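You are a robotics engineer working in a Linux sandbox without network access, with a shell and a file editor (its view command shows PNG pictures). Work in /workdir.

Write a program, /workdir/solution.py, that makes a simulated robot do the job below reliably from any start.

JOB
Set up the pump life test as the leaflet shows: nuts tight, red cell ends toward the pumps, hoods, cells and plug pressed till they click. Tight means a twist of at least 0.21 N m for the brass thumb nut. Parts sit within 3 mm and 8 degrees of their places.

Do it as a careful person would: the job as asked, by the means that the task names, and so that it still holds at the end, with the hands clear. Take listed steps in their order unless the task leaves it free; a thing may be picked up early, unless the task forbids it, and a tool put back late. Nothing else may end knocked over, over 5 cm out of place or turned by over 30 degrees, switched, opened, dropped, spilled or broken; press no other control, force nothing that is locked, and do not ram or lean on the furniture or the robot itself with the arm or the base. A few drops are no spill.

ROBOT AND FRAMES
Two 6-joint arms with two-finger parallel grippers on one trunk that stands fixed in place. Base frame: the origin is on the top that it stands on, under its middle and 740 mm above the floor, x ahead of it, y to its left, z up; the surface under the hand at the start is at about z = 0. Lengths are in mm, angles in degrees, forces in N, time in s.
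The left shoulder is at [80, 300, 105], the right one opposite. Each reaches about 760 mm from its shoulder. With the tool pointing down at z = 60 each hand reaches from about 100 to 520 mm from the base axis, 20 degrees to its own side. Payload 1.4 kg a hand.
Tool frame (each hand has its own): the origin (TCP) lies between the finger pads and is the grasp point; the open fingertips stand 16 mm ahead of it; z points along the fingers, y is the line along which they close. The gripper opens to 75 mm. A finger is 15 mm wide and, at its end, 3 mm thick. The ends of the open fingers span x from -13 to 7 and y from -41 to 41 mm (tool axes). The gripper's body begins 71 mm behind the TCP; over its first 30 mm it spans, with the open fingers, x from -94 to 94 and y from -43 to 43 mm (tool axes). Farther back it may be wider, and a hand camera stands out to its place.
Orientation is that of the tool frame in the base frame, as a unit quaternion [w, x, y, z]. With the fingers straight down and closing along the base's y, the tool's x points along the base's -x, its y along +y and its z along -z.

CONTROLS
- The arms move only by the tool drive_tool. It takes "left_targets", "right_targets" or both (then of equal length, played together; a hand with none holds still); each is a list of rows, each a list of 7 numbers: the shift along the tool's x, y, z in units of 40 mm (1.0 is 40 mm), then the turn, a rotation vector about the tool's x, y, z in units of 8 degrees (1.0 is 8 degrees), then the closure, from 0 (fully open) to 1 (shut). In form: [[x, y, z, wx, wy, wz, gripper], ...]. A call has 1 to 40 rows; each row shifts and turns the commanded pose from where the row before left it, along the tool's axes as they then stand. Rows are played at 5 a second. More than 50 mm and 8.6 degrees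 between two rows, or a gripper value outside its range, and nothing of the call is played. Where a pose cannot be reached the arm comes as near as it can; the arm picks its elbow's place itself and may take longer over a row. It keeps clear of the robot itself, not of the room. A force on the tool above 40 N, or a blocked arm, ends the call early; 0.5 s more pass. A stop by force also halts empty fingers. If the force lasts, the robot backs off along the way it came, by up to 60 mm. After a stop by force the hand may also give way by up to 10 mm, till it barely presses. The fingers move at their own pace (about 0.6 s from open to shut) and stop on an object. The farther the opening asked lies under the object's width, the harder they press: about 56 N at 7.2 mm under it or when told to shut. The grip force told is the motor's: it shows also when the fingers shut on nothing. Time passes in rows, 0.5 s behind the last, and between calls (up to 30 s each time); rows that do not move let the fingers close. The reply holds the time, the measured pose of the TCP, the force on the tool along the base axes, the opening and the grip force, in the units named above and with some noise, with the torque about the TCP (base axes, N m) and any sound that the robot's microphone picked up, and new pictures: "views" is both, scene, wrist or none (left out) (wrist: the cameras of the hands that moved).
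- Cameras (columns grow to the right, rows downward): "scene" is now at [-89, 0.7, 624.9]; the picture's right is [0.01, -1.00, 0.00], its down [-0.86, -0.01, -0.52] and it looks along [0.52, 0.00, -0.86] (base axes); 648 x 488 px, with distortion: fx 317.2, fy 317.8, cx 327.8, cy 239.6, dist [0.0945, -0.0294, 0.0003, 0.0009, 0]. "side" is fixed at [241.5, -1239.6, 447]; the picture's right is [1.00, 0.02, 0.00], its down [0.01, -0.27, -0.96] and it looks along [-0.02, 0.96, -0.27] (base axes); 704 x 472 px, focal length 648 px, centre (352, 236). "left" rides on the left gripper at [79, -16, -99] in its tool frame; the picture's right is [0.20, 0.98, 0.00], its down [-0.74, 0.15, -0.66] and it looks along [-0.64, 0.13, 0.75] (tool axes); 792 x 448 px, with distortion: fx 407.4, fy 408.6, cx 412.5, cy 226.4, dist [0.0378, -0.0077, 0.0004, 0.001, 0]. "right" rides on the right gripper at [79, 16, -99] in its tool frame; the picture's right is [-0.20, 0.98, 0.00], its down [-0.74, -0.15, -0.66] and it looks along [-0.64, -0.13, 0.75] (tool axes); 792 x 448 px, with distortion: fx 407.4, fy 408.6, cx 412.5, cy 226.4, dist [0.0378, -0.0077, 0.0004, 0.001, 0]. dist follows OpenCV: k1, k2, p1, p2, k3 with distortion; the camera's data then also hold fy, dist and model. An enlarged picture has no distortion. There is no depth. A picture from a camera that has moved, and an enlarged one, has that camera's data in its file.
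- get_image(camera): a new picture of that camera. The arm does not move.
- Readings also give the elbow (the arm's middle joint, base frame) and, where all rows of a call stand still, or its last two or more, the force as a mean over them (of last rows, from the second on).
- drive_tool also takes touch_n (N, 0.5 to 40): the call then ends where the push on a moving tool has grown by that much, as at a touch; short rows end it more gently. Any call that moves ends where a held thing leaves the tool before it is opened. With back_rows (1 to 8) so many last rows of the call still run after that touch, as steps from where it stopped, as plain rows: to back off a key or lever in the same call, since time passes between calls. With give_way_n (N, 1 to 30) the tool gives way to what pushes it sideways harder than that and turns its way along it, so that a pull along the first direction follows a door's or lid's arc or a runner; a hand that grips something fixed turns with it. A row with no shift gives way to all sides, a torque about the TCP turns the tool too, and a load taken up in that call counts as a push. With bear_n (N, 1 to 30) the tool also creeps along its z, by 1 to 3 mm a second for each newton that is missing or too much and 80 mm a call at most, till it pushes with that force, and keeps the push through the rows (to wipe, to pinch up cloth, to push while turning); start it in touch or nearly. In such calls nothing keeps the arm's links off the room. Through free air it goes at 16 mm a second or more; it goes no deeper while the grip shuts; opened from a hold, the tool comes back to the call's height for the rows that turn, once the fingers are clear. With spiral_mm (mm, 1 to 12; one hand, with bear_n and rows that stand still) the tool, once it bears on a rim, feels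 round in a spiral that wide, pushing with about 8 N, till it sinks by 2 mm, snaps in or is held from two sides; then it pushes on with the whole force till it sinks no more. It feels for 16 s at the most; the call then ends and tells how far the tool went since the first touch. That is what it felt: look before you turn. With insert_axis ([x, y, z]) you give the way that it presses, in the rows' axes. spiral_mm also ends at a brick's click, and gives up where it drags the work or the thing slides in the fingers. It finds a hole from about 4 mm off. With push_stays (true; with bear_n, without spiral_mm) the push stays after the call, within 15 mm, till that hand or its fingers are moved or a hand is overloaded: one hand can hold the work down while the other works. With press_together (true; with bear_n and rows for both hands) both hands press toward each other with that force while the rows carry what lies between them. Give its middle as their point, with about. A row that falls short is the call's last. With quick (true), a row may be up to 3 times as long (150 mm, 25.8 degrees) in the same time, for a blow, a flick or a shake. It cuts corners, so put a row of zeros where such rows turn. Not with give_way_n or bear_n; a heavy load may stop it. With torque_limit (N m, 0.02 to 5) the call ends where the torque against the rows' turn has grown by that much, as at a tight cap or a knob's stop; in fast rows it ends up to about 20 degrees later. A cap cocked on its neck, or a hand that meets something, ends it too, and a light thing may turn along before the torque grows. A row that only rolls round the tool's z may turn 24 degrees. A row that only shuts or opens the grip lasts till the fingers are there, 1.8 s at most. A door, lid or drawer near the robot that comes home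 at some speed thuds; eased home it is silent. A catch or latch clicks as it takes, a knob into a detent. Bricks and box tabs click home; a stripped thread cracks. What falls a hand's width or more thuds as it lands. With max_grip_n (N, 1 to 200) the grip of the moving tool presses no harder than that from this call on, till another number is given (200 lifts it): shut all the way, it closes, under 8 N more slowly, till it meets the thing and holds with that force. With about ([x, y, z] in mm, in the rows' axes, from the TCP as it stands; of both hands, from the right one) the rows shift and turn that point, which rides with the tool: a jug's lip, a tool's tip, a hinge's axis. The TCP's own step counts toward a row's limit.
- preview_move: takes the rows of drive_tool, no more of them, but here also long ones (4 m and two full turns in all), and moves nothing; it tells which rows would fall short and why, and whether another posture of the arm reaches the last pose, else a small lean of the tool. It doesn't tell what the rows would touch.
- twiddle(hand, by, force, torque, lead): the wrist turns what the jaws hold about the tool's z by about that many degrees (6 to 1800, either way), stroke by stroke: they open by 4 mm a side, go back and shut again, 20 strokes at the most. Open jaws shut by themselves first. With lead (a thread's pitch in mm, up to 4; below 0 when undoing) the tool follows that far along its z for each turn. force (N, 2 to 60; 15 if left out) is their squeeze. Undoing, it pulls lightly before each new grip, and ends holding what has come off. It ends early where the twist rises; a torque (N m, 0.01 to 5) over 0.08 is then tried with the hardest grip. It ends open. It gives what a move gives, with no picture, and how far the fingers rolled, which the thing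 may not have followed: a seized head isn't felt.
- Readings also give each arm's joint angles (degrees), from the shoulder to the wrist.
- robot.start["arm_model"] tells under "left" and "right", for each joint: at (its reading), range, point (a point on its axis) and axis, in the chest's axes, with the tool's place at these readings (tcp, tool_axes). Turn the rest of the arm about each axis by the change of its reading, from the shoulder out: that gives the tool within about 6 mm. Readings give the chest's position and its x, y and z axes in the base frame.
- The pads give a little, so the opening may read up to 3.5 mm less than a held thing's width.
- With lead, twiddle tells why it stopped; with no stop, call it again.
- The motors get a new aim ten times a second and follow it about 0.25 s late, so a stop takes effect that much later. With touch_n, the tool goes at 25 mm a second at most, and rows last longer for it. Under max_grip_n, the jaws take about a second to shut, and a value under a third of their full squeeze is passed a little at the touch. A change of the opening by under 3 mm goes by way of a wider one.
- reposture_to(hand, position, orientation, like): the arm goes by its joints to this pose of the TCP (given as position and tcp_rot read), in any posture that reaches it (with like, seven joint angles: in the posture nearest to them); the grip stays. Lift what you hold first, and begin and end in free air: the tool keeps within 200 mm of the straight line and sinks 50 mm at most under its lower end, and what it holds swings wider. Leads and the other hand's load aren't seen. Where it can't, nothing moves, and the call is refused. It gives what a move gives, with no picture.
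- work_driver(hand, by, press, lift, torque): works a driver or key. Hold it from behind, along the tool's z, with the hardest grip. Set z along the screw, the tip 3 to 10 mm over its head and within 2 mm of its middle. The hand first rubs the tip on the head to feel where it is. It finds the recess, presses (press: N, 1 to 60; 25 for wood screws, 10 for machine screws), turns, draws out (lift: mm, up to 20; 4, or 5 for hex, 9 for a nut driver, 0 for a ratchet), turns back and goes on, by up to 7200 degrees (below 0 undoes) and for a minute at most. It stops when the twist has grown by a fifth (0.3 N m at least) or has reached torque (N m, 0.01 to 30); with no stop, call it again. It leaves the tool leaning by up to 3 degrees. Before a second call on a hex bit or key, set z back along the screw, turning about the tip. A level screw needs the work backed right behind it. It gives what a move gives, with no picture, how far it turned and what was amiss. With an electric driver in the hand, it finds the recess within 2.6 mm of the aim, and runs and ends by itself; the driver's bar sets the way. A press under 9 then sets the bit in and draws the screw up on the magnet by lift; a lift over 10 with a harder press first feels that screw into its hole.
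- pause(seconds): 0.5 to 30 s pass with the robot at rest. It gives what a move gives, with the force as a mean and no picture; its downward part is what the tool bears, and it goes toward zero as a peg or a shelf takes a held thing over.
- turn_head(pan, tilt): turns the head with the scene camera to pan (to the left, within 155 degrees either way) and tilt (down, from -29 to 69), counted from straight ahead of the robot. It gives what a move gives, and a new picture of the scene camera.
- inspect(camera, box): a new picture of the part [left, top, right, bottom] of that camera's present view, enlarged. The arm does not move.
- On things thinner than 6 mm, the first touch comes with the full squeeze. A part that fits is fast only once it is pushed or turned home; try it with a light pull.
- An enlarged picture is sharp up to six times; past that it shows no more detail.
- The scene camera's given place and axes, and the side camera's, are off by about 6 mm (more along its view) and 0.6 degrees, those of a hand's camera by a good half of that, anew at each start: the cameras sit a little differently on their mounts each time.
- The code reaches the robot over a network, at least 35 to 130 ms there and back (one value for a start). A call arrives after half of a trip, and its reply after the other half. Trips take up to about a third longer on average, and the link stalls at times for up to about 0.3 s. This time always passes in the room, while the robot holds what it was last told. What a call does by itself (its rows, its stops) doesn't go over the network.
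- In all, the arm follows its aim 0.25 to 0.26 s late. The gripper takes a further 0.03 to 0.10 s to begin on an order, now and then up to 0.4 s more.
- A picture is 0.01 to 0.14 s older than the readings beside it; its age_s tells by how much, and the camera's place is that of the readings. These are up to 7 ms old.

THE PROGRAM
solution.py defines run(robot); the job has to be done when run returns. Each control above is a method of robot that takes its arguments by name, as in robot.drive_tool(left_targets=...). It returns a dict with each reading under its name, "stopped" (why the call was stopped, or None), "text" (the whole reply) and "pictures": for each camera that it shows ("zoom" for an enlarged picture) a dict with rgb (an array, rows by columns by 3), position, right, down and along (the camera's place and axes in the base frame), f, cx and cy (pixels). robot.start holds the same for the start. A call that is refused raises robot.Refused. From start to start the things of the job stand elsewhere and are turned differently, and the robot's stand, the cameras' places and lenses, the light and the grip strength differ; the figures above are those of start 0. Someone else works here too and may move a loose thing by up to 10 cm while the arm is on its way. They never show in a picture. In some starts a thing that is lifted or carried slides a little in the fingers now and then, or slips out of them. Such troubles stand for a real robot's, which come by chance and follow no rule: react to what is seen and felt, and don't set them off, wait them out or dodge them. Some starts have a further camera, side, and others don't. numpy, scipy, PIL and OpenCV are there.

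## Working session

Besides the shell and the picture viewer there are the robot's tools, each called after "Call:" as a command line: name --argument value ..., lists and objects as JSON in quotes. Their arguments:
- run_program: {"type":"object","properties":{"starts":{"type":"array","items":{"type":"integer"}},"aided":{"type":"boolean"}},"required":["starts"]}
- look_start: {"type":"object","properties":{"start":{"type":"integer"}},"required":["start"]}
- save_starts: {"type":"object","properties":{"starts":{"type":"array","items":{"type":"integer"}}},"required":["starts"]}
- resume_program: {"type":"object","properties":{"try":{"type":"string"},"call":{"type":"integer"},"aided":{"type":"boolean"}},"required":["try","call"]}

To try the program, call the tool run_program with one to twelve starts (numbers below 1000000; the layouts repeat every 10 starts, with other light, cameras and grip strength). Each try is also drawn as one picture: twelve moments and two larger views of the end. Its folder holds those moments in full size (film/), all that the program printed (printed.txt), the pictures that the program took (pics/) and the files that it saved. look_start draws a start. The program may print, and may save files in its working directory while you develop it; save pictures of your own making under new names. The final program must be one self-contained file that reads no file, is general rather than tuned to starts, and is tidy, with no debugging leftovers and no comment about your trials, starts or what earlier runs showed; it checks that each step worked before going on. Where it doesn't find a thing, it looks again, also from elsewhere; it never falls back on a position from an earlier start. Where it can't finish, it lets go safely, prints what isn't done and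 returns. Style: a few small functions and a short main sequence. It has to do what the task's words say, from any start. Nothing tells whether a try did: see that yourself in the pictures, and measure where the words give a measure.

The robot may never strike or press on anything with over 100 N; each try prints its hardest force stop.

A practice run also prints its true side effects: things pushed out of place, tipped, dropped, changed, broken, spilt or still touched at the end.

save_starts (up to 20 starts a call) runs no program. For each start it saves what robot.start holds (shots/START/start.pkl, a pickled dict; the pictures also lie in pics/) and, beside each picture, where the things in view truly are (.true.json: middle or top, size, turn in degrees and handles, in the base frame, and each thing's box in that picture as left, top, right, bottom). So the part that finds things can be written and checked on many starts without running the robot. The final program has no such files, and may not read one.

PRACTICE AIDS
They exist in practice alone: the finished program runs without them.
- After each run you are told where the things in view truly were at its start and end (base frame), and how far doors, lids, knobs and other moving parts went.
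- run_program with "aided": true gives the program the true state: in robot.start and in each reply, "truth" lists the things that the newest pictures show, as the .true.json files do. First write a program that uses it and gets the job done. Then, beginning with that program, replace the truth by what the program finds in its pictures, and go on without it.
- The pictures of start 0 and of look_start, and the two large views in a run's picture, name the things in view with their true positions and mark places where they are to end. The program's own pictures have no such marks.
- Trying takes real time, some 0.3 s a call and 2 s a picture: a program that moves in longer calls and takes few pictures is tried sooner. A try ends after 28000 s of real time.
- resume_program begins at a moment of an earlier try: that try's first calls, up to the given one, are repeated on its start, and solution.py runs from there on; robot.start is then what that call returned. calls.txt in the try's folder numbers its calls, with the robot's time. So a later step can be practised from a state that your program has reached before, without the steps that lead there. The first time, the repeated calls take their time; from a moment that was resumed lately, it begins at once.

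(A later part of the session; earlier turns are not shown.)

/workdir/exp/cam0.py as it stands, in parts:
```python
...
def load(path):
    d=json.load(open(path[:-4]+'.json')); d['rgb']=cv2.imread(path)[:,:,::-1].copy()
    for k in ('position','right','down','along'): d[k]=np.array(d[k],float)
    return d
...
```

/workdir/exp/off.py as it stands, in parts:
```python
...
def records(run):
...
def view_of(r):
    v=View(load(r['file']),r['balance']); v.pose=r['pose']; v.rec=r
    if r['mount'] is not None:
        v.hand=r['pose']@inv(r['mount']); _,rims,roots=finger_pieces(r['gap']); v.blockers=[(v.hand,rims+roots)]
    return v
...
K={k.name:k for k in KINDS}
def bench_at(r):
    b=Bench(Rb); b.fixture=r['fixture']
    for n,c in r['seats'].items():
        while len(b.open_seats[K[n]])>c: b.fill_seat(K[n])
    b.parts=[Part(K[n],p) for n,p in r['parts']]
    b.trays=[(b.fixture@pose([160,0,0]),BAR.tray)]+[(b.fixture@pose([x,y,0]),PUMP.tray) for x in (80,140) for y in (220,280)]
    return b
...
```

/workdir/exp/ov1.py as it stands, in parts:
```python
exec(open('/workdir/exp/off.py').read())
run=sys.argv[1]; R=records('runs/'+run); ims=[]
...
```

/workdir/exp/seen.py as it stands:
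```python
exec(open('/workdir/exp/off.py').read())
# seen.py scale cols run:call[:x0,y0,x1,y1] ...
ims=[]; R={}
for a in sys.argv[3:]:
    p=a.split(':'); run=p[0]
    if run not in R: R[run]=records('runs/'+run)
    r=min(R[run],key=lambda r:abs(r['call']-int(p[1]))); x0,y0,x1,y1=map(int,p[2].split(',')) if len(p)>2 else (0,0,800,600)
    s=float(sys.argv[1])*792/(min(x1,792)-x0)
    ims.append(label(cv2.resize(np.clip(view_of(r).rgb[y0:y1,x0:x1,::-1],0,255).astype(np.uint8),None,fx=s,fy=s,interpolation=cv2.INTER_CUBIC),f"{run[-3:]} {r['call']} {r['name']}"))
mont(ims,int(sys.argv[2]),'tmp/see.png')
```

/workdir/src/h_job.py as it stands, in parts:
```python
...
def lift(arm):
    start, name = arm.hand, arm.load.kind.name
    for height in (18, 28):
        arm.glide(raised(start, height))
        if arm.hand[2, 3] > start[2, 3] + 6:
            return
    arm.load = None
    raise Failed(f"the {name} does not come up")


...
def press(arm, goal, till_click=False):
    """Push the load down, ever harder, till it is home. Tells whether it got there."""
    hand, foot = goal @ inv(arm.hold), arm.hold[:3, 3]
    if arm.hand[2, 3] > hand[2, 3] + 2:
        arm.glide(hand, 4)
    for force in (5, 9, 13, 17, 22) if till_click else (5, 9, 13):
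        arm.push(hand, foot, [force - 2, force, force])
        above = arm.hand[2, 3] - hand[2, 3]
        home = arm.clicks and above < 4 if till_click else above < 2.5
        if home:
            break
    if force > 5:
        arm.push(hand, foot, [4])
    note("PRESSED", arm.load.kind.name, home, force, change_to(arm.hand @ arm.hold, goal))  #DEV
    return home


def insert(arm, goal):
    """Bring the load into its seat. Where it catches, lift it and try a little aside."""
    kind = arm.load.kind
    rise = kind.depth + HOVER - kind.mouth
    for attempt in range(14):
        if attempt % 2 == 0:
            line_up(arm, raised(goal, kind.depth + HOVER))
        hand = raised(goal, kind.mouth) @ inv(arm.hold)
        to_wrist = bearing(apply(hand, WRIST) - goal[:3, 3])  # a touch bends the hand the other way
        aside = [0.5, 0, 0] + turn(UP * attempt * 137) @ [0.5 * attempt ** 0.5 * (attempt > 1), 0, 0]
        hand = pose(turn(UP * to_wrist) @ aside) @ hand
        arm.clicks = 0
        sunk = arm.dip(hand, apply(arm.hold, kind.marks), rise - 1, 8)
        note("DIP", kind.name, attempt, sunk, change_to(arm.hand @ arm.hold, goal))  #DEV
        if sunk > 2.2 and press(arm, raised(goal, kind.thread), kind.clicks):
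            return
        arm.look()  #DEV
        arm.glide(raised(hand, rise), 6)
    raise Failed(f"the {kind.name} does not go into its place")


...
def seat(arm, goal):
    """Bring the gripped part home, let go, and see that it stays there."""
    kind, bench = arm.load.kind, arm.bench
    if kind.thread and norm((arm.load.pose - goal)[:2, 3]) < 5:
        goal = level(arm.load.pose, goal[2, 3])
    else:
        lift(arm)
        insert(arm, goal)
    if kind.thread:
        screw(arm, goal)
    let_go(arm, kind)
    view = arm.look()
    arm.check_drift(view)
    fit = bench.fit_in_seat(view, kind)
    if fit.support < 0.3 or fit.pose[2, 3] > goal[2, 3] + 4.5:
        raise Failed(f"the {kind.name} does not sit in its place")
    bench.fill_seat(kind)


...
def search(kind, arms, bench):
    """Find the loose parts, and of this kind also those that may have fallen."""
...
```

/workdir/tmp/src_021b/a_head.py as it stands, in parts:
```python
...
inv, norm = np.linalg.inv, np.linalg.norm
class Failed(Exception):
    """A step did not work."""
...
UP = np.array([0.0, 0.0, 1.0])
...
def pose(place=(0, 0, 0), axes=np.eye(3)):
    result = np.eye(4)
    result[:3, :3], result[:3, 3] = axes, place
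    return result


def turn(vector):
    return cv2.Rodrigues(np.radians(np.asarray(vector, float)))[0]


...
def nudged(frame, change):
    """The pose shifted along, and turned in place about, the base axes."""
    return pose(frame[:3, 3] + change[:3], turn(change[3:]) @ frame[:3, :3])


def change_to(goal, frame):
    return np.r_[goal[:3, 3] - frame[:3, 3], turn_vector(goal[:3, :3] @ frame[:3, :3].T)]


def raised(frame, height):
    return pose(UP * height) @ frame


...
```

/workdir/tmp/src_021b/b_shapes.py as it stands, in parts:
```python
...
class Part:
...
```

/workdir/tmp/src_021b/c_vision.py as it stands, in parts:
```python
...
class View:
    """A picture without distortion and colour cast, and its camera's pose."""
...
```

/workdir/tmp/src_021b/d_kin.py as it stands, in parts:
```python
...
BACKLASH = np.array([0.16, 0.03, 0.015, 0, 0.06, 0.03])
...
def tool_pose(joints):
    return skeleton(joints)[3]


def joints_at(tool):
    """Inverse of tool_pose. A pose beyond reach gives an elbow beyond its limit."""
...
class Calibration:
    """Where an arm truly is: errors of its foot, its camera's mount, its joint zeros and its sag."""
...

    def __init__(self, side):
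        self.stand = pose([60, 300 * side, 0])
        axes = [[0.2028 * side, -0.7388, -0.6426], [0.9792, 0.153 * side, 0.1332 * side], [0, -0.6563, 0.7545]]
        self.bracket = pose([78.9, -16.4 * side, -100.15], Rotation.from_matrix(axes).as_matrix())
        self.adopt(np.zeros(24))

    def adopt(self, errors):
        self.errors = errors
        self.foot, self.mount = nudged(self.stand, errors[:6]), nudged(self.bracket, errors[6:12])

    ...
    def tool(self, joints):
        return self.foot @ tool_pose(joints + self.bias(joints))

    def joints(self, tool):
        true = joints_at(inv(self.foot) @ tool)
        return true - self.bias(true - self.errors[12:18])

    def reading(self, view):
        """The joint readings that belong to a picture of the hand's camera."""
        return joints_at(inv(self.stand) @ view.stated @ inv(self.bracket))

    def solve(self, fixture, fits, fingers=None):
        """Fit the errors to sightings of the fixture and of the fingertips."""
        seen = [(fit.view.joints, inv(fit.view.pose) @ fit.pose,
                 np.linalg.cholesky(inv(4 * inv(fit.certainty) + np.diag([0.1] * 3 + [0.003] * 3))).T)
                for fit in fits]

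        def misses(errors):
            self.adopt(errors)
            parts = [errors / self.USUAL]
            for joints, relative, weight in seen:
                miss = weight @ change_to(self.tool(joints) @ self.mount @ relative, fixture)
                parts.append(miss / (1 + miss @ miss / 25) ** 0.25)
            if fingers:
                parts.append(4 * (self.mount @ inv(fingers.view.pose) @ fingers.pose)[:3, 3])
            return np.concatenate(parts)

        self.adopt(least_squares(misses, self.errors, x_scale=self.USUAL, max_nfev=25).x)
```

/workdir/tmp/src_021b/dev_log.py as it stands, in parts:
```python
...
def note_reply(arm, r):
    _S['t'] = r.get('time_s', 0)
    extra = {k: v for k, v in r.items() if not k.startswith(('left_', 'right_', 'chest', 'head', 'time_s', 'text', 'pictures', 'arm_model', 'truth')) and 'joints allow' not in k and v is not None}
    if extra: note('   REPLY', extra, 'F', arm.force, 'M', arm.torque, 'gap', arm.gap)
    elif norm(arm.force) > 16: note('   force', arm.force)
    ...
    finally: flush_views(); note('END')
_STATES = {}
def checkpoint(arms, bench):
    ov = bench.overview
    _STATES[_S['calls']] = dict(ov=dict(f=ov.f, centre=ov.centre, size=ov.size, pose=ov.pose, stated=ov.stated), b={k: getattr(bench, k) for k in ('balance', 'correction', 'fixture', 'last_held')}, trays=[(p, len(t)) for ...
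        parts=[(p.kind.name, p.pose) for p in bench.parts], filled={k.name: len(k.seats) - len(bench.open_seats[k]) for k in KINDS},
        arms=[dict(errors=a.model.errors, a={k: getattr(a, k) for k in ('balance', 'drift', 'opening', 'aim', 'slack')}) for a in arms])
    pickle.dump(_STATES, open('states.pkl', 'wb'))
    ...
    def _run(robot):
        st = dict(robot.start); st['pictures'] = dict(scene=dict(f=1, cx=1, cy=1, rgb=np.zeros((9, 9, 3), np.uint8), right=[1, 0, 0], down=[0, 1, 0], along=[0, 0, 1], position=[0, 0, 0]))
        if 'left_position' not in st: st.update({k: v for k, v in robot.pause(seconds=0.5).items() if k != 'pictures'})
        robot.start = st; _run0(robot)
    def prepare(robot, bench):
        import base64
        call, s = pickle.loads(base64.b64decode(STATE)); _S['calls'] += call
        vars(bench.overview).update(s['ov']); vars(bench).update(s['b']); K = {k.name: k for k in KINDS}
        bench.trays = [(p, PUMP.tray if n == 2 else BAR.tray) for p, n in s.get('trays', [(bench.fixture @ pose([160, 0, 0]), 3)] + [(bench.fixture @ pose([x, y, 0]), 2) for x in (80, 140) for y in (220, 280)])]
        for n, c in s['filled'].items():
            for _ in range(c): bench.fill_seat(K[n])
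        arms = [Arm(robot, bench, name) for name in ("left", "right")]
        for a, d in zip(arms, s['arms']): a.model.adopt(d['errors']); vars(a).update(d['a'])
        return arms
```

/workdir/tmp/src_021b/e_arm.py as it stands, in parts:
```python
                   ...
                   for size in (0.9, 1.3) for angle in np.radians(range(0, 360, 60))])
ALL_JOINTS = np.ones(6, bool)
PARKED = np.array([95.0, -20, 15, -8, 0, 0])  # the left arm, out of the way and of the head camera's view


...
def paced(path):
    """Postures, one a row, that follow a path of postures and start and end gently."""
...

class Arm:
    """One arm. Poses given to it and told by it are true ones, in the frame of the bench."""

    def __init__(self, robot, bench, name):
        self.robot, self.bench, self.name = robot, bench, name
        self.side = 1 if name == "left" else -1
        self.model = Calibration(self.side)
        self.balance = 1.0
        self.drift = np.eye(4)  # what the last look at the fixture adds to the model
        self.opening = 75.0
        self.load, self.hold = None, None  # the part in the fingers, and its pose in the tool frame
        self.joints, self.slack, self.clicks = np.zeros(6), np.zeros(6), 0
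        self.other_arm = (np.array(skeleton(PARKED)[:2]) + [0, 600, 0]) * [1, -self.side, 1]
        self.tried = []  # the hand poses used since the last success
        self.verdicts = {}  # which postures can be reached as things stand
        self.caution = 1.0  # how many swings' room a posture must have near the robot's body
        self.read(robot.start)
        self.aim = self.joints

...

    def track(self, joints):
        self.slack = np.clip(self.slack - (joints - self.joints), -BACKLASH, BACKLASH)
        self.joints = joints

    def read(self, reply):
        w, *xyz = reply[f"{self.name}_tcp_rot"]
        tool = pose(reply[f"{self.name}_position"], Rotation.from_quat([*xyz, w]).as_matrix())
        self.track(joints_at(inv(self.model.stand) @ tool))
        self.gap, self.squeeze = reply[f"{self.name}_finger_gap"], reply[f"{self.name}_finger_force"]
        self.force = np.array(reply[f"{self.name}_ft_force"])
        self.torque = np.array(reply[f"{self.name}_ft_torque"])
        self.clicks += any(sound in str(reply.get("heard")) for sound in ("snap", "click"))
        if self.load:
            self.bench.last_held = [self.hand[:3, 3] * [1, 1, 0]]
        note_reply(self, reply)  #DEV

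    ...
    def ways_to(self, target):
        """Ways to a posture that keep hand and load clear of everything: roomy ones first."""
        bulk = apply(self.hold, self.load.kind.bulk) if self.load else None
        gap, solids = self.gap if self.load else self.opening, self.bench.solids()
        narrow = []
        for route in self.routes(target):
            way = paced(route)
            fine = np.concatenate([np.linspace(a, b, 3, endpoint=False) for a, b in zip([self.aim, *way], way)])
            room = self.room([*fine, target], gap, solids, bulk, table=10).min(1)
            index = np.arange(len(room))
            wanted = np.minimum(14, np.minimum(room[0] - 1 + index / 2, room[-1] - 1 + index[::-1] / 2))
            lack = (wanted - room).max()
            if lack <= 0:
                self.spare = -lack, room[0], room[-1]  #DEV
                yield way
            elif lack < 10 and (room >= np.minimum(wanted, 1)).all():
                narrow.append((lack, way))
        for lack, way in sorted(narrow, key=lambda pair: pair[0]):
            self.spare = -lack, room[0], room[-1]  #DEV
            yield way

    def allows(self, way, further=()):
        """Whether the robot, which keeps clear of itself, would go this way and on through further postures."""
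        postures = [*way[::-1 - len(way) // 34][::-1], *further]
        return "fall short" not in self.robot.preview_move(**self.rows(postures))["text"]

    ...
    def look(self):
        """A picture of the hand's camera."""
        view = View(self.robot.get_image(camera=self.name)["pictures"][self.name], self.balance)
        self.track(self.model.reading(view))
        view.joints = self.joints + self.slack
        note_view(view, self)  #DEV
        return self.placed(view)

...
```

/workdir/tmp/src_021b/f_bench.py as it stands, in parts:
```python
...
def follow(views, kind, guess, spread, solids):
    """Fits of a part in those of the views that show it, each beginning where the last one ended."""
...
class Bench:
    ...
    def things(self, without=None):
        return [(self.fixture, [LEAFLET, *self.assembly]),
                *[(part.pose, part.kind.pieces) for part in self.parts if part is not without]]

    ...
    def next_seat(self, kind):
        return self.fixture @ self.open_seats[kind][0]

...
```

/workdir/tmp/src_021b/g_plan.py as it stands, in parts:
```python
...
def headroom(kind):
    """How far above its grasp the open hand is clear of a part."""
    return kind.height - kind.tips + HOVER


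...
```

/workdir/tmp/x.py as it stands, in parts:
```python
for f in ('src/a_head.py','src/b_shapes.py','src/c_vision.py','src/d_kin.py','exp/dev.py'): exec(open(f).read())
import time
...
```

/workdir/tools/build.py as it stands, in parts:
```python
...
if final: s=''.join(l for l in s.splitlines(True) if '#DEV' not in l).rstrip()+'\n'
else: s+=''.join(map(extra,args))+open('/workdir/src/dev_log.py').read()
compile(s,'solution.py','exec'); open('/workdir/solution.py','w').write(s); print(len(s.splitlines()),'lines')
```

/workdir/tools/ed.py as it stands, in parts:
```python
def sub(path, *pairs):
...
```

Call:
save_starts --starts '[251,250,252,253,254,255,256,257,258,259,231,232,239,201,221,241,101,211]'

```text
shots/251: start.pkl, pics/000_scene.true.json, pics/000_right.true.json, pics/000_left.true.json, pics/000_side.true.json
shots/250: start.pkl, pics/000_scene.true.json, pics/000_right.true.json, pics/000_left.true.json, pics/000_side.true.json
shots/252: start.pkl, pics/000_scene.true.json, pics/000_right.true.json, pics/000_left.true.json, pics/000_side.true.json
shots/253: start.pkl, pics/000_scene.true.json, pics/000_right.true.json, pics/000_left.true.json, pics/000_side.true.json
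shots/254: start.pkl, pics/000_scene.true.json, pics/000_right.true.json, pics/000_left.true.json, pics/000_side.true.json
shots/255: start.pkl, pics/000_scene.true.json, pics/000_right.true.json, pics/000_left.true.json, pics/000_side.true.json
shots/256: start.pkl, pics/000_scene.true.json, pics/000_right.true.json, pics/000_left.true.json, pics/000_side.true.json
shots/257: start.pkl, pics/000_scene.true.json, pics/000_right.true.json, pics/000_left.true.json, pics/000_side.true.json
shots/258: start.pkl, pics/000_scene.true.json, pics/000_right.true.json, pics/000_left.true.json, pics/000_side.true.json
shots/259: start.pkl, pics/000_scene.true.json, pics/000_right.true.json, pics/000_left.true.json, pics/000_side.true.json
shots/231: start.pkl, pics/000_scene.true.json, pics/000_right.true.json, pics/000_left.true.json, pics/000_side.true.json
shots/232: start.pkl, pics/000_scene.true.json, pics/000_right.true.json, pics/000_left.true.json, pics/000_side.true.json
shots/239: start.pkl, pics/000_scene.true.json, pics/000_right.true.json, pics/000_left.true.json, pics/000_side.true.json
shots/201: start.pkl, pics/000_scene.true.json, pics/000_right.true.json, pics/000_left.true.json, pics/000_side.true.json
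shots/221: start.pkl, pics/000_scene.true.json, pics/000_right.true.json, pics/000_left.true.json, pics/000_side.true.json
shots/241: start.pkl, pics/000_scene.true.json, pics/000_right.true.json, pics/000_left.true.json, pics/000_side.true.json
shots/101: start.pkl, pics/000_scene.true.json, pics/000_right.true.json, pics/000_left.true.json, pics/000_side.true.json
shots/211: start.pkl, pics/000_scene.true.json, pics/000_right.true.json, pics/000_left.true.json, pics/000_side.true.json
```

```bash
cd /workdir && cat > exp/brk.py <<'E'
exec(open('/workdir/exp/off.py').read())
for f in sorted(glob.glob('shots/*/start.pkl'),key=lambda f:int(f.split('/')[1])):
    s=pickle.load(open(f,'rb')); line=f.split('/')[1].ljust(4)
    for n,side in (('left',1),('right',-1)):
        w,*xyz=s[n+'_tcp_rot']; tool=pose(s[n+'_position'],Rotation.from_quat([*xyz,w]).as_matrix()); v=View(s['pictures'][n])
        line+=' %s f%.1f'%(change_to(inv(tool)@v.stated,Calibration(side).bracket),v.f)
    print(line, np.array(s['arm_model']['left']['joints'][0]['point']) if 'joints' in s['arm_model']['left'] else '', s['chest position'])
print(s['left_tcp_rot'],s['left_position'],s['pictures']['left']['right'])
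E
python3 exp/brk.py
```

```text
0    [-0.56  0.05 -0.2  -0.06  0.05  0.03] f407.4 [-0.05  0.35  0.08  0.03  0.03 -0.05] f407.4  [0.1, 0.2, 105.1]
1    [-0.6   0.1   0.   -0.12  0.11  0.02] f407.4 [ 0.15  0.35  0.16 -0.04  0.02  0.03] f407.4  [0.1, 0.0, 105.0]
2    [ 0.8  -0.1  -0.14 -0.04 -0.05  0.04] f407.4 [ 0.45 -0.15 -0.01  0.08 -0.    0.02] f407.4  [-0.1, -0.2, 104.9]
3    [ 0.4   0.5   0.11  0.02  0.04 -0.06] f407.4 [ 0.42  0.01 -0.21  0.1  -0.05 -0.04] f407.4  [-0.1, -0.0, 105.0]
4    [-0.17  0.36  0.26  0.02 -0.1   0.06] f407.4 [ 0.08  0.13 -0.05  0.05  0.02 -0.05] f407.4  [0.1, 0.1, 104.9]
5    [ 0.64  0.65  0.16  0.12 -0.14  0.07] f407.4 [ 0.35  0.07 -0.01  0.01 -0.06  0.12] f407.4  [-0.1, 0.3, 105.0]
6    [-0.07 -0.44  0.25 -0.12  0.09 -0.05] f407.4 [-0.28  0.21 -0.1  -0.01  0.13  0.02] f407.4  [-0.1, -0.0, 105.2]
7    [-0.26  0.75 -0.03  0.04  0.03  0.03] f407.4 [ 0.27  0.25 -0.53  0.02  0.05  0.04] f407.4  [0.0, 0.2, 105.0]
8    [-0.19  0.4   0.5  -0.02 -0.1  -0.06] f407.4 [-0.19 -0.1   0.4  -0.03 -0.06 -0.01] f407.4  [0.0, -0.1, 105.1]
9    [ 0.1   0.3   0.2  -0.    0.17  0.05] f407.4 [ 0.31  0.2   0.26 -0.04  0.04  0.06] f407.4  [0.2, -0.0, 105.0]
10   [ 0.14 -0.75 -0.14 -0.03  0.02 -0.06] f407.4 [-0.15 -0.45 -0.32  0.06 -0.08 -0.13] f407.4  [0.1, -0.0, 105.0]
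11   [ 0.1  -0.4  -0.02  0.07 -0.02  0.04] f407.4 [ 0.15  0.05 -0.1   0.01 -0.04  0.05] f407.4  [0.1, 0.1, 105.1]
12   [ 0.    0.6  -0.01  0.06 -0.01  0.  ] f407.4 [ 0.34  0.35  0.26  0.   -0.08  0.02] f407.4  [0.0, 0.1, 105.1]
13   [-0.6  -0.3   0.    0.11  0.04 -0.04] f407.4 [ 0.21 -0.1   0.35  0.01 -0.09 -0.02] f407.4  [-0.1, 0.1, 105.1]
14   [-0.46 -0.55 -0.14  0.03  0.    0.02] f407.4 [-0.32  0.13 -0.35  0.02  0.12 -0.1 ] f407.4  [0.0, -0.1, 105.0]
15   [ 0.24  0.75  0.28 -0.13 -0.01 -0.09] f407.4 [ 0.26  0.07 -0.51 -0.14  0.04 -0.04] f407.4  [-0.1, 0.1, 105.0]
16   [ 0.83  0.26  0.12  0.04 -0.06  0.03] f407.4 [ 0.12 -0.09 -0.19  0.03 -0.02  0.07] f407.4  [-0.0, -0.1, 104.9]
17   [-0.36 -0.25  0.17  0.01 -0.04 -0.1 ] f407.4 [-0.14  0.35 -0.21  0.09  0.01 -0.09] f407.4  [0.0, -0.1, 104.9]
18   [-0.35 -0.35  0.1   0.   -0.04 -0.02] f407.4 [-0.47 -0.09 -0.31 -0.07 -0.05 -0.03] f407.4  [0.1, -0.1, 105.1]
19   [-0.09 -0.41 -0.19  0.05 -0.01 -0.11] f407.4 [-0.38  0.01 -0.31 -0.01 -0.03 -0.05] f407.4  [-0.0, -0.1, 105.0]
101  [0.3  0.6  0.07 0.11 0.01 0.01] f407.4 [ 0.54  0.25  0.31  0.05 -0.04  0.02] f407.4  [0.0, -0.1, 105.0]
201  [ 0.4  -0.8  -0.08  0.04 -0.01 -0.11] f407.4 [ 0.25 -0.05 -0.1   0.1  -0.02 -0.11] f407.4  [0.1, -0.0, 105.1]
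211  [-0.5   0.2   0.    0.01 -0.07  0.05] f407.4 [ 0.25  0.25  0.06 -0.   -0.12  0.07] f407.4  [0.1, 0.2, 104.9]
221  [ 0.4   0.1   0.18  0.15  0.1  -0.05] f407.4 [ 0.45 -0.25 -0.04  0.1  -0.02 -0.07] f407.4  [-0.0, -0.1, 105.1]
231  [ 0.43  0.86  0.63 -0.07 -0.06  0.05] f407.4 [ 0.45 -0.05 -0.04  0.1  -0.05 -0.03] f407.4  [0.2, 0.1, 105.0]
232  [-0.4  -0.1   0.05  0.03 -0.07 -0.02] f407.4 [ 0.05 -0.05 -0.15  0.03 -0.03 -0.04] f407.4  [0.1, -0.1, 105.1]
239  [ 0.2   0.6  -0.1  -0.05 -0.03 -0.  ] f407.4 [ 0.41  0.31 -0.1  -0.12 -0.07  0.03] f407.4  [-0.0, 0.0, 105.1]
241  [-0.5   0.8  -0.03  0.02 -0.01  0.07] f407.4 [ 0.45  0.25 -0.04 -0.01 -0.08  0.05] f407.4  [0.1, 0.1, 104.9]
250  [-0.37 -0.45  0.31 -0.08  0.01  0.12] f407.4 [ 0.02  0.01 -0.25 -0.05 -0.01  0.14] f407.4  [0.0, -0.1, 105.0]
251  [ 1.79  0.31  1.62  0.08 -0.06 -0.01] f407.4 [ 0.55  0.35 -0.14  0.06 -0.11  0.03] f407.4  [0.1, -0.0, 105.1]
252  [-0.   -0.3   0.45 -0.11 -0.06 -0.03] f407.4 [ 0.05  0.05  0.18  0.03  0.02 -0.04] f407.4  [-0.1, -0.1, 105.0]
253  [-0.66  0.35 -0.    0.01  0.06  0.  ] f407.4 [ 0.22  0.31 -0.01  0.03 -0.09 -0.06] f407.4  [0.0, -0.1, 105.0]
254  [-0.27 -0.44  0.06 -0.03 -0.05  0.08] f407.4 [ 0.18 -0.07  0.2   0.04 -0.06 -0.05] f407.4  [-0.0, 0.0, 104.8]
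255  [-0.26  0.25  0.02 -0.04  0.03 -0.02] f407.4 [ 0.29 -0.29  0.09 -0.03  0.03 -0.04] f407.4  [-0.0, -0.3, 105.1]
256  [ 0.07 -0.59 -0.    0.01  0.04  0.05] f407.4 [-0.37  0.21 -0.3   0.04  0.07  0.09] f407.4  [0.1, 0.1, 105.1]
257  [-0.16  0.45 -0.03 -0.04 -0.03 -0.04] f407.4 [-0.05  0.25  0.29  0.06  0.01 -0.02] f407.4  [-0.1, -0.0, 105.0]
258  [-0.18 -0.4   0.2   0.03  0.01 -0.08] f407.4 [ 0.02  0.11  0.04  0.02  0.01 -0.01] f407.4  [0.0, -0.0, 105.0]
259  [-0.1   0.7   0.1  -0.01 -0.04 -0.06] f407.4 [ 0.21  0.41  0.03  0.07 -0.1  -0.01] f407.4  [0.1, 0.2, 105.0]
[-0.004, 0.0, 1.0, -0.004] [396.2, 295.0, 121.1] [-0.2   0.98 -0.01]
```

```bash
cd /workdir && grep -v -E "\] examine |stroke|tighten|may " runs/022_start253/log.txt | awk -F'[][ ]' '$2>=1182 && $2<=1232' | cut -c1-170 | grep -v swing | head -60; python3 exp/seen.py 0.55 3 022_start253:1195 022_start253:1200 022_start253:1210 022_start253:1228 022_start253:728 022_start253:1603
```

```text
[1182 2052s 2125r] MOVE hood left True 1.9 [ 155.62 -157.19    0.  ] [350.58  71.55  87.  ] lean 22.0
[1183 2052s 2127r] travel [-77.22  32.39 -16.73 -37.49  -1.69  -0.54] rows 31 spare [ 1.  30.  13.7]
[1186 2063s 2131r] refind hood 0.89 109.0 moved [-0.78 -0.33  0.02  0.01  0.01  0.04] z 1.02
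[1187 2064s 2131r]   settle 1.08 [ 1.37  1.37 -2.07  0.17 -0.19  0.22] [ 0.11 -0.14  0.64 -0.37  0.22 -0.01]
[1188 2066s 2132r]   settle 0.82 [ 0.47 -1.45 -1.12 -0.46  0.14 -0.06] [ 0.19 -0.01  0.39 -0.77 -0.28 -0.06]
[1189 2068s 2133r] glide [  0.47  -1.45 -30.12] miss [-0.51  0.43 -0.96 -0.16  0.18 -0.04]
[1189 2068s 2133r]   settle 1.66 [-0.51  0.43 -1.96 -0.16  0.18 -0.04] [ 0.18 -0.2   0.73 -0.69 -0.16 -0.  ]
[1190 2070s 2133r]   settle 2.78 [ 0.37 -1.76  3.08 -0.81 -0.15 -0.13] [ 0.14 -0.48  0.21 -0.56 -0.08 -0.12]
[1191 2072s 2134r]   settle 2.18 [-0.03 -0.57  2.54 -0.69  0.04 -0.13] [ 0.22 -0.6   0.52 -0.57 -0.24 -0.1 ]
[1192 2074s 2135r]   settle 2.29 [ 0.2  -0.63  2.65 -0.78 -0.04  0.05] [ 0.14 -0.68  0.64 -0.71 -0.13  0.05]
[1193 2075s 2136r]   settle 1.78 [-0.37 -0.11  2.08 -0.6   0.16  0.02] [ 0.21 -0.6   0.57 -0.53 -0.28  0.08]
[1194 2077s 2137r]   settle 0.59 [ 0.17  0.09  0.68 -0.35  0.11  0.03] [ 0.25 -0.34  0.44 -0.43 -0.19  0.02]
[1195 2079s 2138r] gripped hood 28.1 34.4 [-0.14 -0.01 -0.8   0.3  -0.14 -0.09]
[1196 2081s 2139r] glide [ 0.  0. 18.] miss [ 0.1   1.64 -2.82  0.28  0.06  0.01]
[1197 2081s 2140r] travel [-37.94  11.92  -7.51 -24.86   1.87   6.65] rows 13 spare [1.   9.13 8.99]
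[1201 2088s 2148r] drift 0.65 454.1 [-0.77 -2.05  0.99  0.11 -0.08  0.07]
[1201 2088s 2148r] hold hood 0 [ 0.3  -0.17 -0.31 -0.13  0.63] [ 0.25 -0.04 -0.71 -0.64  0.39] [ 0.33  1.5  -0.3  -3.24  0.07]
[1201 2088s 2148r] line up [ 3.76  6.59 -4.2   0.98 -0.23  0.34]
[1202 2090s 2150r] glide [ 3.58  5.84 -4.17] miss [ 3.79  5.67 -3.67  1.1  -0.08  0.35]
[1204 2092s 2153r] drift 0.64 433.88 [-0.17 -0.25  0.15 -0.11 -0.05 -0.06]
[1204 2092s 2154r] hold hood 0 [ 0.29 -0.17 -0.33 -0.13  0.62] [ 0.28  0.1  -0.49 -0.82  0.39] [ 0.35  1.93 -0.28 -4.45 -0.48]
[1204 2092s 2154r] line up [ 3.09  5.85 -4.1   1.37  0.03  0.38]
[1205 2093s 2155r] glide [ 3.1   4.81 -4.03] miss [ 3.33  4.46 -3.87  1.26 -0.01  0.53]
[1207 2095s 2158r] drift 0.65 441.64 [-0.5  -0.04  0.31 -0.05 -0.03 -0.01]
[1207 2095s 2158r] hold hood 0 [ 0.31 -0.23 -0.32 -0.12  0.57] [ 0.31  0.11 -0.32 -0.87  0.38] [ 0.36  1.96 -0.33 -4.76 -0.76]
[1207 2095s 2158r] line up [ 2.93  5.64 -4.52  1.   -0.34  0.35]
[1208 2096s 2160r] glide [ 2.66  4.88 -4.49] miss [ 2.82  4.34 -4.25  1.09 -0.04  0.38]
[1209 2098s 2162r]   settle 7.62 [-0.97  6.29 -5.58 -1.74 -3.58  0.38] [ 0.28 -4.91  7.89 -6.9   0.81 -0.2 ]
[1210 2100s 2165r]   settle 7.33 [ 1.96  3.91 -4.36  1.09  0.21  0.53] [ 0.3   0.48  0.25  0.13  0.76 -0.14]
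[1211 2102s 2167r]   settle 6.93 [ 1.66  3.82 -4.37  0.98  0.24  0.51] [ 0.31  0.4   0.35  0.07  0.66 -0.12]
[1212 2104s 2169r]   settle 5.83 [ 1.3   3.3  -4.09  0.79  0.28  0.35] [ 0.31  0.33  0.4   0.01  0.42 -0.18]
[1213 2106s 2172r]   settle 4.27 [ 0.53  2.61 -4.1   0.47  0.37  0.15] [ 0.43  0.17  0.61 -0.17  0.06 -0.22]
[1214 2108s 2174r]   settle 5.25 [ 0.76  3.35 -4.18  0.4   0.49  0.21] [ 0.5   0.16  0.62 -0.13 -0.12 -0.28]
[1215 2110s 2176r]   settle 5.25 [ 0.85  3.24 -4.17  0.5   0.35  0.13] [ 0.41  0.14  0.65 -0.2   0.04 -0.35]
[1216 2112s 2178r]   settle 4.79 [ 0.86  2.71 -4.1   0.81  0.52  0.09] [ 0.28  0.51  0.13  0.27  0.2  -0.33]
[1218 2118s 2185r]    force [-12.7  -0.5  25.6]
[1218 2118s 2185r] STALL -26.61 [-1.17 -3.28 26.24 -2.67 -2.33 -0.19]
[1219 2121s 2190r]    force [-11.2  -0.5  23.8]
[1219 2121s 2190r] DIP hood 0 -27.36 [ 4.75 -8.74 32.36 -3.46 -2.71  0.13]
[1221 2122s 2193r] glide [-3.99  6.32  2.26] miss [-16.33 -10.03   1.93  -2.04   3.49  -2.22]
[1221 2122s 2193r]   settle 32.67 [-19.56  -8.08   0.81  -4.74  -0.17  -2.43] [-1.17 -5.3   6.5  -4.23 -4.02  0.36]
[1222 2124s 2195r]   settle 62.66 [-30.89 -22.23  17.18  -6.08   4.14  -3.9 ] [-2.04 -2.67 -1.31  3.82 -7.5   1.65]
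[1223 2126s 2197r]    REPLY {'heard': 'thud'} F [ 1.4 -1.7  0.9] M [ 0.08 -0.01  0.  ] gap 28.1
[1223 2126s 2197r] FAILED something is in the left hand's way ['fit_all', 'carry_out', 'seat', 'insert', 'dip', 'settle']
[1224 2126s 2197r] travel [-65.72 -20.02  45.4  -46.82   0.57   4.75] rows 7 spare [0.13 1.13 7.99]
[1228 2132s 2202r] drift 0.61 376.19 [-0.45 -0.1   0.05  0.05 -0.23  0.01]
[1228 2132s 2202r] hold hood 2 [ 0.41  2.29  0.27  0.06 -0.28] [ 0.33  1.33  0.23  2.51 -0.03] [ 0.73  4.61  0.24 -3.35  4.44]
[1228 2132s 2202r] line up [ 4.17 -5.18 -1.38 -3.96 -2.54  0.14]
[1229 2134s 2203r] glide [ 2.36 -2.35 -1.45] miss [-0.82  1.24 -1.37  0.39  0.04 -0.18]
[1231 2136s 2205r] drift 0.6 374.19 [ 0.22  0.1  -0.45 -0.09 -0.02  0.13]
[1231 2136s 2205r] hold hood 0 [ 0.71  0.01  0.   -0.    0.05] [ 0.71  0.02  0.   -0.01  0.05] [ 0.85  0.61 -0.01 -0.27  2.87]
[1231 2136s 2205r] line up [-1.36  1.73 -0.87  0.25  0.28 -0.24]
[1232 2138s 2207r] glide [ -1.15   1.55 -18.85] miss [-0.5  -0.75 -0.38 -0.01  0.1  -0.35]
```

View /workdir/tmp/see.png

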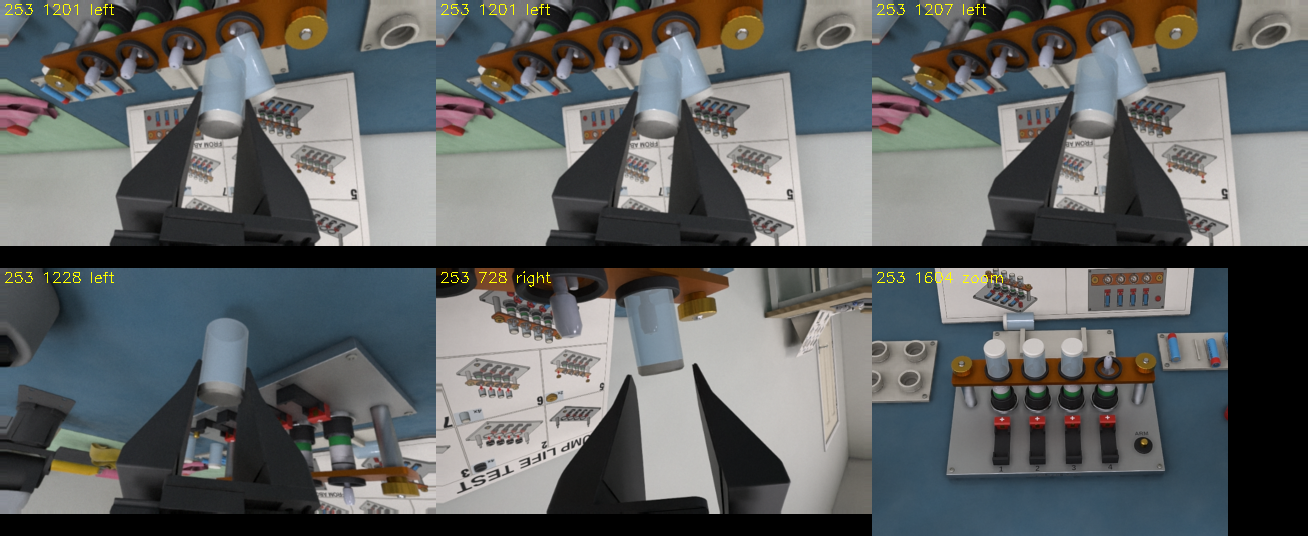

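```bash
cd /workdir && python3 - <<'E'
import sys; sys.path.insert(0,'tools')
from ed import sub
sub('d_kin.py',
('    def __init__(self, side):','        self.adopt(np.zeros(24))'),
'''    def __init__(self, side, bracket):
        self.stand, self.bracket = pose([60, 300 * side, 0]), bracket
''',
('    def reading(self, view):','    def solve('),'')
sub('e_arm.py',
'''class Arm:
''','''def stated_tool(reply, name):
    w, *xyz = reply[f"{name}_tcp_rot"]
    return pose(reply[f"{name}_position"], Rotation.from_quat([*xyz, w]).as_matrix())


class Arm:
''',
'''        self.model = Calibration(self.side)
''','''        camera = View(robot.start["pictures"][name]).stated
        self.model = Calibration(self.side, inv(stated_tool(robot.start, name)) @ camera)
''',
('        w, *xyz = reply[f"{self.name}_tcp_rot"]','        self.gap, self.squeeze'),
'''        joints = joints_at(inv(self.model.stand) @ stated_tool(reply, self.name))
        self.joints, self.slack = joints, np.clip(self.slack - (joints - self.joints), -BACKLASH, BACKLASH)
''',
('    def track(self, joints):','    def read(self, reply):'),'',
'''        self.track(self.model.reading(view))
''','')
sub('h_job.py',
'''        home = arm.clicks and above < 4 if''','''        home = arm.clicks and above < 5 if''',
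'''        if sunk > 2.2 and press(''','''        if (sunk > 2.2 or arm.clicks) and press(''',
'''        raise Failed(f"the {kind.name} does not sit in its place")''','''        bench.parts.append(Part(kind, goal))
        raise Failed(f"the {kind.name} is not seen to sit in its place")''',
'''    start, name = arm.hand, arm.load.kind.name
''','''    start, part = arm.hand, arm.load
''',
'''    arm.load = None
    raise Failed(f"the {name} does not come up")''','''    arm.load = None
    arm.bench.parts.append(part)
    raise Failed(f"the {part.kind.name} does not come up")''')
sub('dev_log.py',
"st['pictures'] = dict(scene=dict(f=1, cx=1, cy=1, rgb=np.zeros((9, 9, 3), np.uint8), right=[1, 0, 0], down=[0, 1, 0], along=[0, 0, 1], position=[0, 0, 0]))",
"st['pictures'] = dict.fromkeys(('scene', 'left', 'right'), dict(f=1, cx=1, cy=1, rgb=np.zeros((9, 9, 3), np.uint8), right=[1, 0, 0], down=[0, 1, 0], along=[0, 0, 1], position=[0, 0, 0]))",
"dict(errors=a.model.errors, a=","dict(errors=a.model.errors, bracket=a.model.bracket, a=",
"for a, d in zip(arms, s['arms']): a.model.adopt","for a, d in zip(arms, s['arms']): a.model.bracket = d.get('bracket', old_bracket(a.side)); a.model.adopt",
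"_STATES = {}\n","""_STATES = {}
def old_bracket(side): return pose([78.9, -16.4 * side, -100.15], Rotation.from_matrix([[0.2028 * side, -0.7388, -0.6426], [0.9792, 0.153 * side, 0.1332 * side], [0, -0.6563, 0.7545]]).as_matrix())
""")
E
grep -n "squeeze" src/*.py; grep -c . src/*.py >/dev/null
python3 - <<'E'
import glob,re
# how often does line_up need more than one look, and do clicks ever come for non-clicking kinds
import collections; C=collections.Counter(); H=collections.Counter()
for f in glob.glob('/workdir/runs/019*/log.txt')+glob.glob('/workdir/runs/022*/log.txt'):
    n=0;k=None
    for l in open(f):
        if '] MOVE' in l: k=l.split()[4]
        if '] line up' in l: n+=1
        elif ('] DIP' in l or '] PRESSED' in l or 'FAILED' in l) and n: C[k,n]+=1; n=0
        m=re.search(r"'heard': '([^']*)'",l)
        if m: H[k,m[1]]+=1
print(sorted(C.items())); print(sorted(H.items(),key=str))
E
```

```text
src/e_arm.py:96:        self.gap, self.squeeze = reply[f"{self.name}_finger_gap"], reply[f"{self.name}_finger_force"]
src/h_job.py:19:        note("gripped", part.kind.name, arm.gap, arm.squeeze, change_to(arm.hand, hand))  #DEV
[(('bar', 1), 19), (('bar', 2), 1), (('cell', 1), 113), (('cell', 2), 1), (('hood', 1), 86), (('hood', 2), 5), (('hood', 3), 1), (('nut', 1), 66), (('nut', 2), 1), (('plug', 1), 19), (('pump', 1), 73), (('pump', 2), 7), (('socket', 1), 76), (('socket', 2), 5), (('socket', 3), 1)]
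[(('cell', 'snap'), 76), (('hood', 'pop'), 16), (('hood', 'snap'), 95), (('hood', 'thud'), 1), (('plug', 'snap'), 19)]
```

```bash
cd /workdir && python3 - <<'E'
import sys; sys.path.insert(0,'tools')
from ed import sub
sub('e_arm.py',
('            way = paced(route)\n','    def allows('),
'''            way = paced(route)
            steps = [np.linspace(a, b, 3, endpoint=False) for a, b in zip([self.aim, *way], way)]
            fine = [*np.concatenate(steps), target]
            room = self.room(fine, gap, solids, bulk, table=10)
            room = np.minimum(room[:, :-1].min(1), 3 * room[:, -1])
            track = np.array([tool_pose(joints)[:2, 3] for joints in fine])
            wanted = np.min([room[end] - 1 + 0.7 * norm(track - track[end], axis=1) for end in (0, -1)], 0)
            lack = (np.minimum(wanted, BERTH) - room).max()
            if lack <= 0:
                self.spare = -lack, room[0], room[-1]  #DEV
                yield way
            elif lack < BERTH - 4 and (room >= np.minimum(wanted, 1)).all():
                narrow[lack] = way
        for lack in sorted(narrow):
            self.spare = -lack, room[0], room[-1]  #DEV
            yield narrow[lack]

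''',
'        narrow = []\n','        narrow = {}\n',
'ALL_JOINTS = np.ones(6, bool)\n','ALL_JOINTS = np.ones(6, bool)\nBERTH = 26  # the room that a travelling hand keeps, where it can\n',
'''self.gap, self.squeeze = reply[f"{self.name}_finger_gap"], reply[f"{self.name}_finger_force"]
        self.force = np.array(reply[f"{self.name}_ft_force"])
        self.torque = np.array(reply[f"{self.name}_ft_torque"])
''','''self.gap, self.torque = reply[f"{self.name}_finger_gap"], np.array(reply[f"{self.name}_ft_torque"])
        self.squeeze, self.force = reply[f"{self.name}_finger_force"], np.array(reply[f"{self.name}_ft_force"])  #DEV
''')
E
grep -n "\.force" src/[a-h]_*.py | grep -v DEV
cat > exp/path2.py <<'E'
exec(open('/workdir/exp/off.py').read())
import re,time
num=lambda s:[float(x) for x in re.findall(r'-?\d+\.?\d*',s)]
for run in sys.argv[1:]:
    R=records('runs/'+run); S=pickle.load(open(f'runs/{run}/states.pkl','rb')); s=S[min(S)]; out=[]; name=None
    for l in open(f'runs/{run}/log.txt'):
        if '] MOVE' in l: kind=K[l.split()[4]]; name=l.split()[5]; prev=PARKED*[1 if name=='left' else -1,1,1,1,1,1]; n=0
        if 'FAILED' in l: name=None
        if '] travel' in l and name and n<2:
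            v=num(l); c=v[0]; t=np.array(v[3:9]); r=next(r for r in R if r['call']>c); b=bench_at(r); a=Arm(Rb,b,name); a.model.adopt(s['arms'][name=='right']['errors'])
            a.aim=prev; a.gap=a.opening=r['gap']; n+=1; prev=t
            if r['load']: a.load=Part(kind,pose()); a.hold=r['hold']; a.aim=a.model.joints(raised(a.model.tool(a.aim),18-headroom(kind)))
            t0=time.time(); w=next(a.ways_to(t),None)
            out.append('%s%s %d>%s'%(kind.name[:2],'*' if a.load else '',v[9],len(w) if w else 'NONE')+('(%.0f)'%a.spare[0] if w and a.spare[0]<0 else '')+(' %.0fs'%(time.time()-t0) if time.time()-t0>1 else ''))
    print(run[-3:],', '.join(out),flush=True)
E
(python3 exp/path2.py 022_start25{0,1,2,3,4} > tmp/p1.txt 2>&1 &); python3 exp/path2.py 022_start25{5,6,7,8,9}; sleep 20; cat tmp/p1.txt; python3 exp/path1.py
```

```text
250 so 14>15, so* 18>19, so 17>18, so* 13>13, so 18>18, so* 9>11, so 12>12, so* 21>22, pu 17>17, pu* 16>17, pu 18>18, pu* 9>13, pu 17>17, pu* 16>17, pu 19>19, pu* 11>14, ba 29>29, ba* 8>9, nu 12>13, nu* 18>19, nu 25>26, nu* 11>12, nu 18>18, nu* 19>19 1s, nu 23>24, nu* 18>20, ho 32>32, ho* 13>13, ho 19>19, ho* 11>12, ho 12>12, ho* 12>14, ho 17>17, ho* 9>11, ce 17>17, ce* 22>22, ce 19>19, ce* 17>18, ce 18>18, ce* 21>23, ce 26>28, ce* 15>15, ce 18>18, ce* 20>21, ce 31>32, ce* 15>15, pl 17>17, pl* 16>12
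251 so 14>15, so* 19>19, so 13>13, so* 12>16, so 16>16, so* 12>14, so 11>11, so* 8>9, so 13>14, so 13>14, so* 18>19, pu 15>15, pu* 17>17, pu 15>15, pu* 13>13, pu 15>15, pu* 17>18, pu 16>16, pu* 18>20, ba 27>28, ba* 8>9, nu 14>14, nu* 18>18, nu 27>28, nu* 14>14, nu 17>17, nu* 16>17, ho 31>32, ho* 13>14, ho 28>29, ho* 17>17, ho 14>14, ho* 12>15, ho 17>17, ho* 10>12, ho 15>14, ho* 30>30, ce 16>16, ce* 22>22, ce 19>19, ce* 17>17, ce 17>17, ce* 21>22, ce 29>30, ce* 15>15, ce 18>18, ce* 19>21, ce 33>33, ce* 19>20, pl 17>17, pl* 14>12
[-95.01 -20.01  14.98  -7.99   0.    -0.  ] [  53.52 -473.13  188.71] 30.0 0
[-90.09 -20.7   16.55  -8.75  -0.38  -1.81] [  68.64 -471.38  184.01] 30.0 0
[-80.1  -22.08  19.73 -10.28  -1.16  -5.49] [  97.98 -463.9   174.28] 30.0 0
[-69.91 -23.5   22.97 -11.86  -1.95  -9.24] [ 125.32 -451.27  164.1 ] 30.0 0
[-59.49 -24.95  26.29 -13.46  -2.77 -13.08] [ 149.68 -433.87  153.43] 30.0 0
[-48.82 -26.43  29.69 -15.11  -3.6  -17.01] [ 170.14 -412.27  142.23] 30.0 0
[-37.89 -27.95  33.17 -16.79  -4.45 -21.03] [ 185.84 -387.3   130.5 ] 30.0 0
[-26.91 -29.48  36.66 -18.49  -5.31 -25.08] [ 195.95 -360.49  118.45] 30.0 0
[-15.94 -31.    40.16 -20.18  -6.16 -29.11] [ 200.34 -333.23  106.17] 30.0 0
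[ -4.99 -32.52  43.64 -21.87  -7.02 -33.15] [ 199.24 -306.7    93.68] 30.0 0
[  5.95 -34.04  47.13 -23.55  -7.87 -37.18] [ 193.11 -281.97   81.01] 30.0 0
[  8.42 -36.19  54.14 -28.36  -8.06 -38.05] [ 183.98 -277.88   53.8 ] 29.2 5
[  8.38 -37.18  58.1  -31.33  -8.05 -38.01] [ 179.26 -278.72   38.06] 21.4 8Traceback (most recent call last):
  File "/workdir/exp/path2.py", line 13, in <module>
    t0=time.time(); w=next(a.ways_to(t),None)
                      ~~~~^^^^^^^^^^^^^^^^^^^
  File "/workdir/src/e_arm.py", line 205, in ways_to
    room = self.room(fine, gap, solids, bulk, table=10)
  File "/workdir/src/e_arm.py", line 151, in room
    balls, own = zip(*(self.balls(joints, gap, bulk) for joints in postures))
                 ~~~^^^^^^^^^^^^^^^^^^^^^^^^^^^^^^^^^^^^^^^^^^^^^^^^^^^^^^^^^
  File "/workdir/src/e_arm.py", line 151, in <genexpr>
    balls, own = zip(*(self.balls(joints, gap, bulk) for joints in postures))
                       ~~~~~~~~~~^^^^^^^^^^^^^^^^^^^
  File "/workdir/src/e_arm.py", line 139, in balls
    finger = FINGER_BALLS + [0, gap / 2, 0, 0]
                                ~~~~^~~
TypeError: unsupported operand type(s) for /: 'NoneType' and 'int'
```

```bash
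cd /workdir && sed -i "s/a.gap=a.opening=r\['gap'\]/a.gap=a.opening=r['gap'] or 30/" exp/path2.py && (python3 exp/path2.py 022_start25{2,3,4,5} > tmp/p1.txt 2>&1 &); cd /workdir; python3 exp/path2.py 022_start25{6,7,8,9} > tmp/p2.txt; sleep 15; cat tmp/p1.txt tmp/p2.txt | tr ',' '\n' | grep -E "^2|\(|NONE| [0-9]+s|Error" | tr '\n' ','; grep -E "SEATED" runs/022_start253/log.txt | awk -F'[][ ]' '$2>=728 && $2<=1232'
```

```text
[728 1144s 1057r] SEATED hood 0.26 [-0.19 -0.21  0.79  0.    0.   -0.  ] 32.0
[738 1160s 1068r] SEATED hood 0.18 [ 0.6   0.67 -0.01 -0.    0.    0.  ] 14.78
[742 1163s 1070r] SEATED hood 0.29 [-0.62 -0.12 -2.66  0.   -0.    0.  ] 22.63grep: (standard input): binary file matches
```

```bash
cd /workdir && cat tmp/p1.txt tmp/p2.txt | tr -d '\0' | tr ',' '\n' | grep -a -E "^2|\(|NONE| [0-9]+s|Error" | tr '\n' ','; echo; cat > exp/askew.py <<'E'
exec(open('/workdir/exp/off.py').read())
import re
def askew(views,kind,b):
    guesses=[nudged(b.next_seat(kind),np.r_[0,0,5,turn(UP*yaw)@[18,0,0]]) for yaw in range(0,360,45)]
    series=[list(follow(views,kind,g,[4,4,4,8,8,3],b.things())) for g in guesses]
    series=[f for f in series if len(f)>1]
    return max(series,key=lambda fits:sum(f.merit for f in fits),default=None)
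for run in sys.argv[1:]:
    R={r['call']:r for r in records('runs/'+run)}; L=open(f'runs/{run}/log.txt').read().splitlines(); pend=[]; moved=False
    for l in L:
        if '] MOVE' in l: moved=True
        if '] parts' in l: moved=False; pend=[]
        if '] SEATED' in l and not moved:
            pend.append((int(l[1:].split()[0]),l.split()[5])); kind=K[l.split()[4]]
            if len(pend)==2:
                rs=[R[c] for c,_ in pend]; b=bench_at(rs[0]); f=askew([view_of(r) for r in rs],kind,b)
                print(run[-3:],kind.name,pend,f and (np.array([x.support for x in f]),np.array([x.count for x in f]),change_to(f[-1].pose,b.next_seat(kind))),flush=True)
E
python3 exp/askew.py 022_start253 022_start255 021_start24{0,1,2,3,4,5,6,7} 2>&1 | sed 's/array//g' | awk '/None$/{n++; next} {print} END{print n, "None"}'
```

```text
252 so 17>18,253 so 21>22,254 so 12>12,255 so 15>15,254 so 12>12,256 so 23>24, nu* 23>24 2s,257 so 15>16,258 so 16>16, nu* 20>20 1s,259 so 13>13,
240 hood [(1377, '0.75'), (1381, '0.67')] (([0.73, 0.7 ]), ([63.  , 59.25]), ([-0.5 ,  0.11,  0.05,  0.23,  0.52,  0.44]))
242 socket [(114, '0.74'), (118, '0.67')] (([0.85, 0.8 ]), ([88.62, 91.71]), ([-1.66,  0.7 ,  1.01,  3.07,  0.02, -0.98]))
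242 hood [(832, '0.74'), (836, '0.68')] (([0.79, 0.69]), ([66.  , 58.33]), ([-0.94,  0.35,  0.4 ,  0.51,  0.71,  0.72]))
68 None
```

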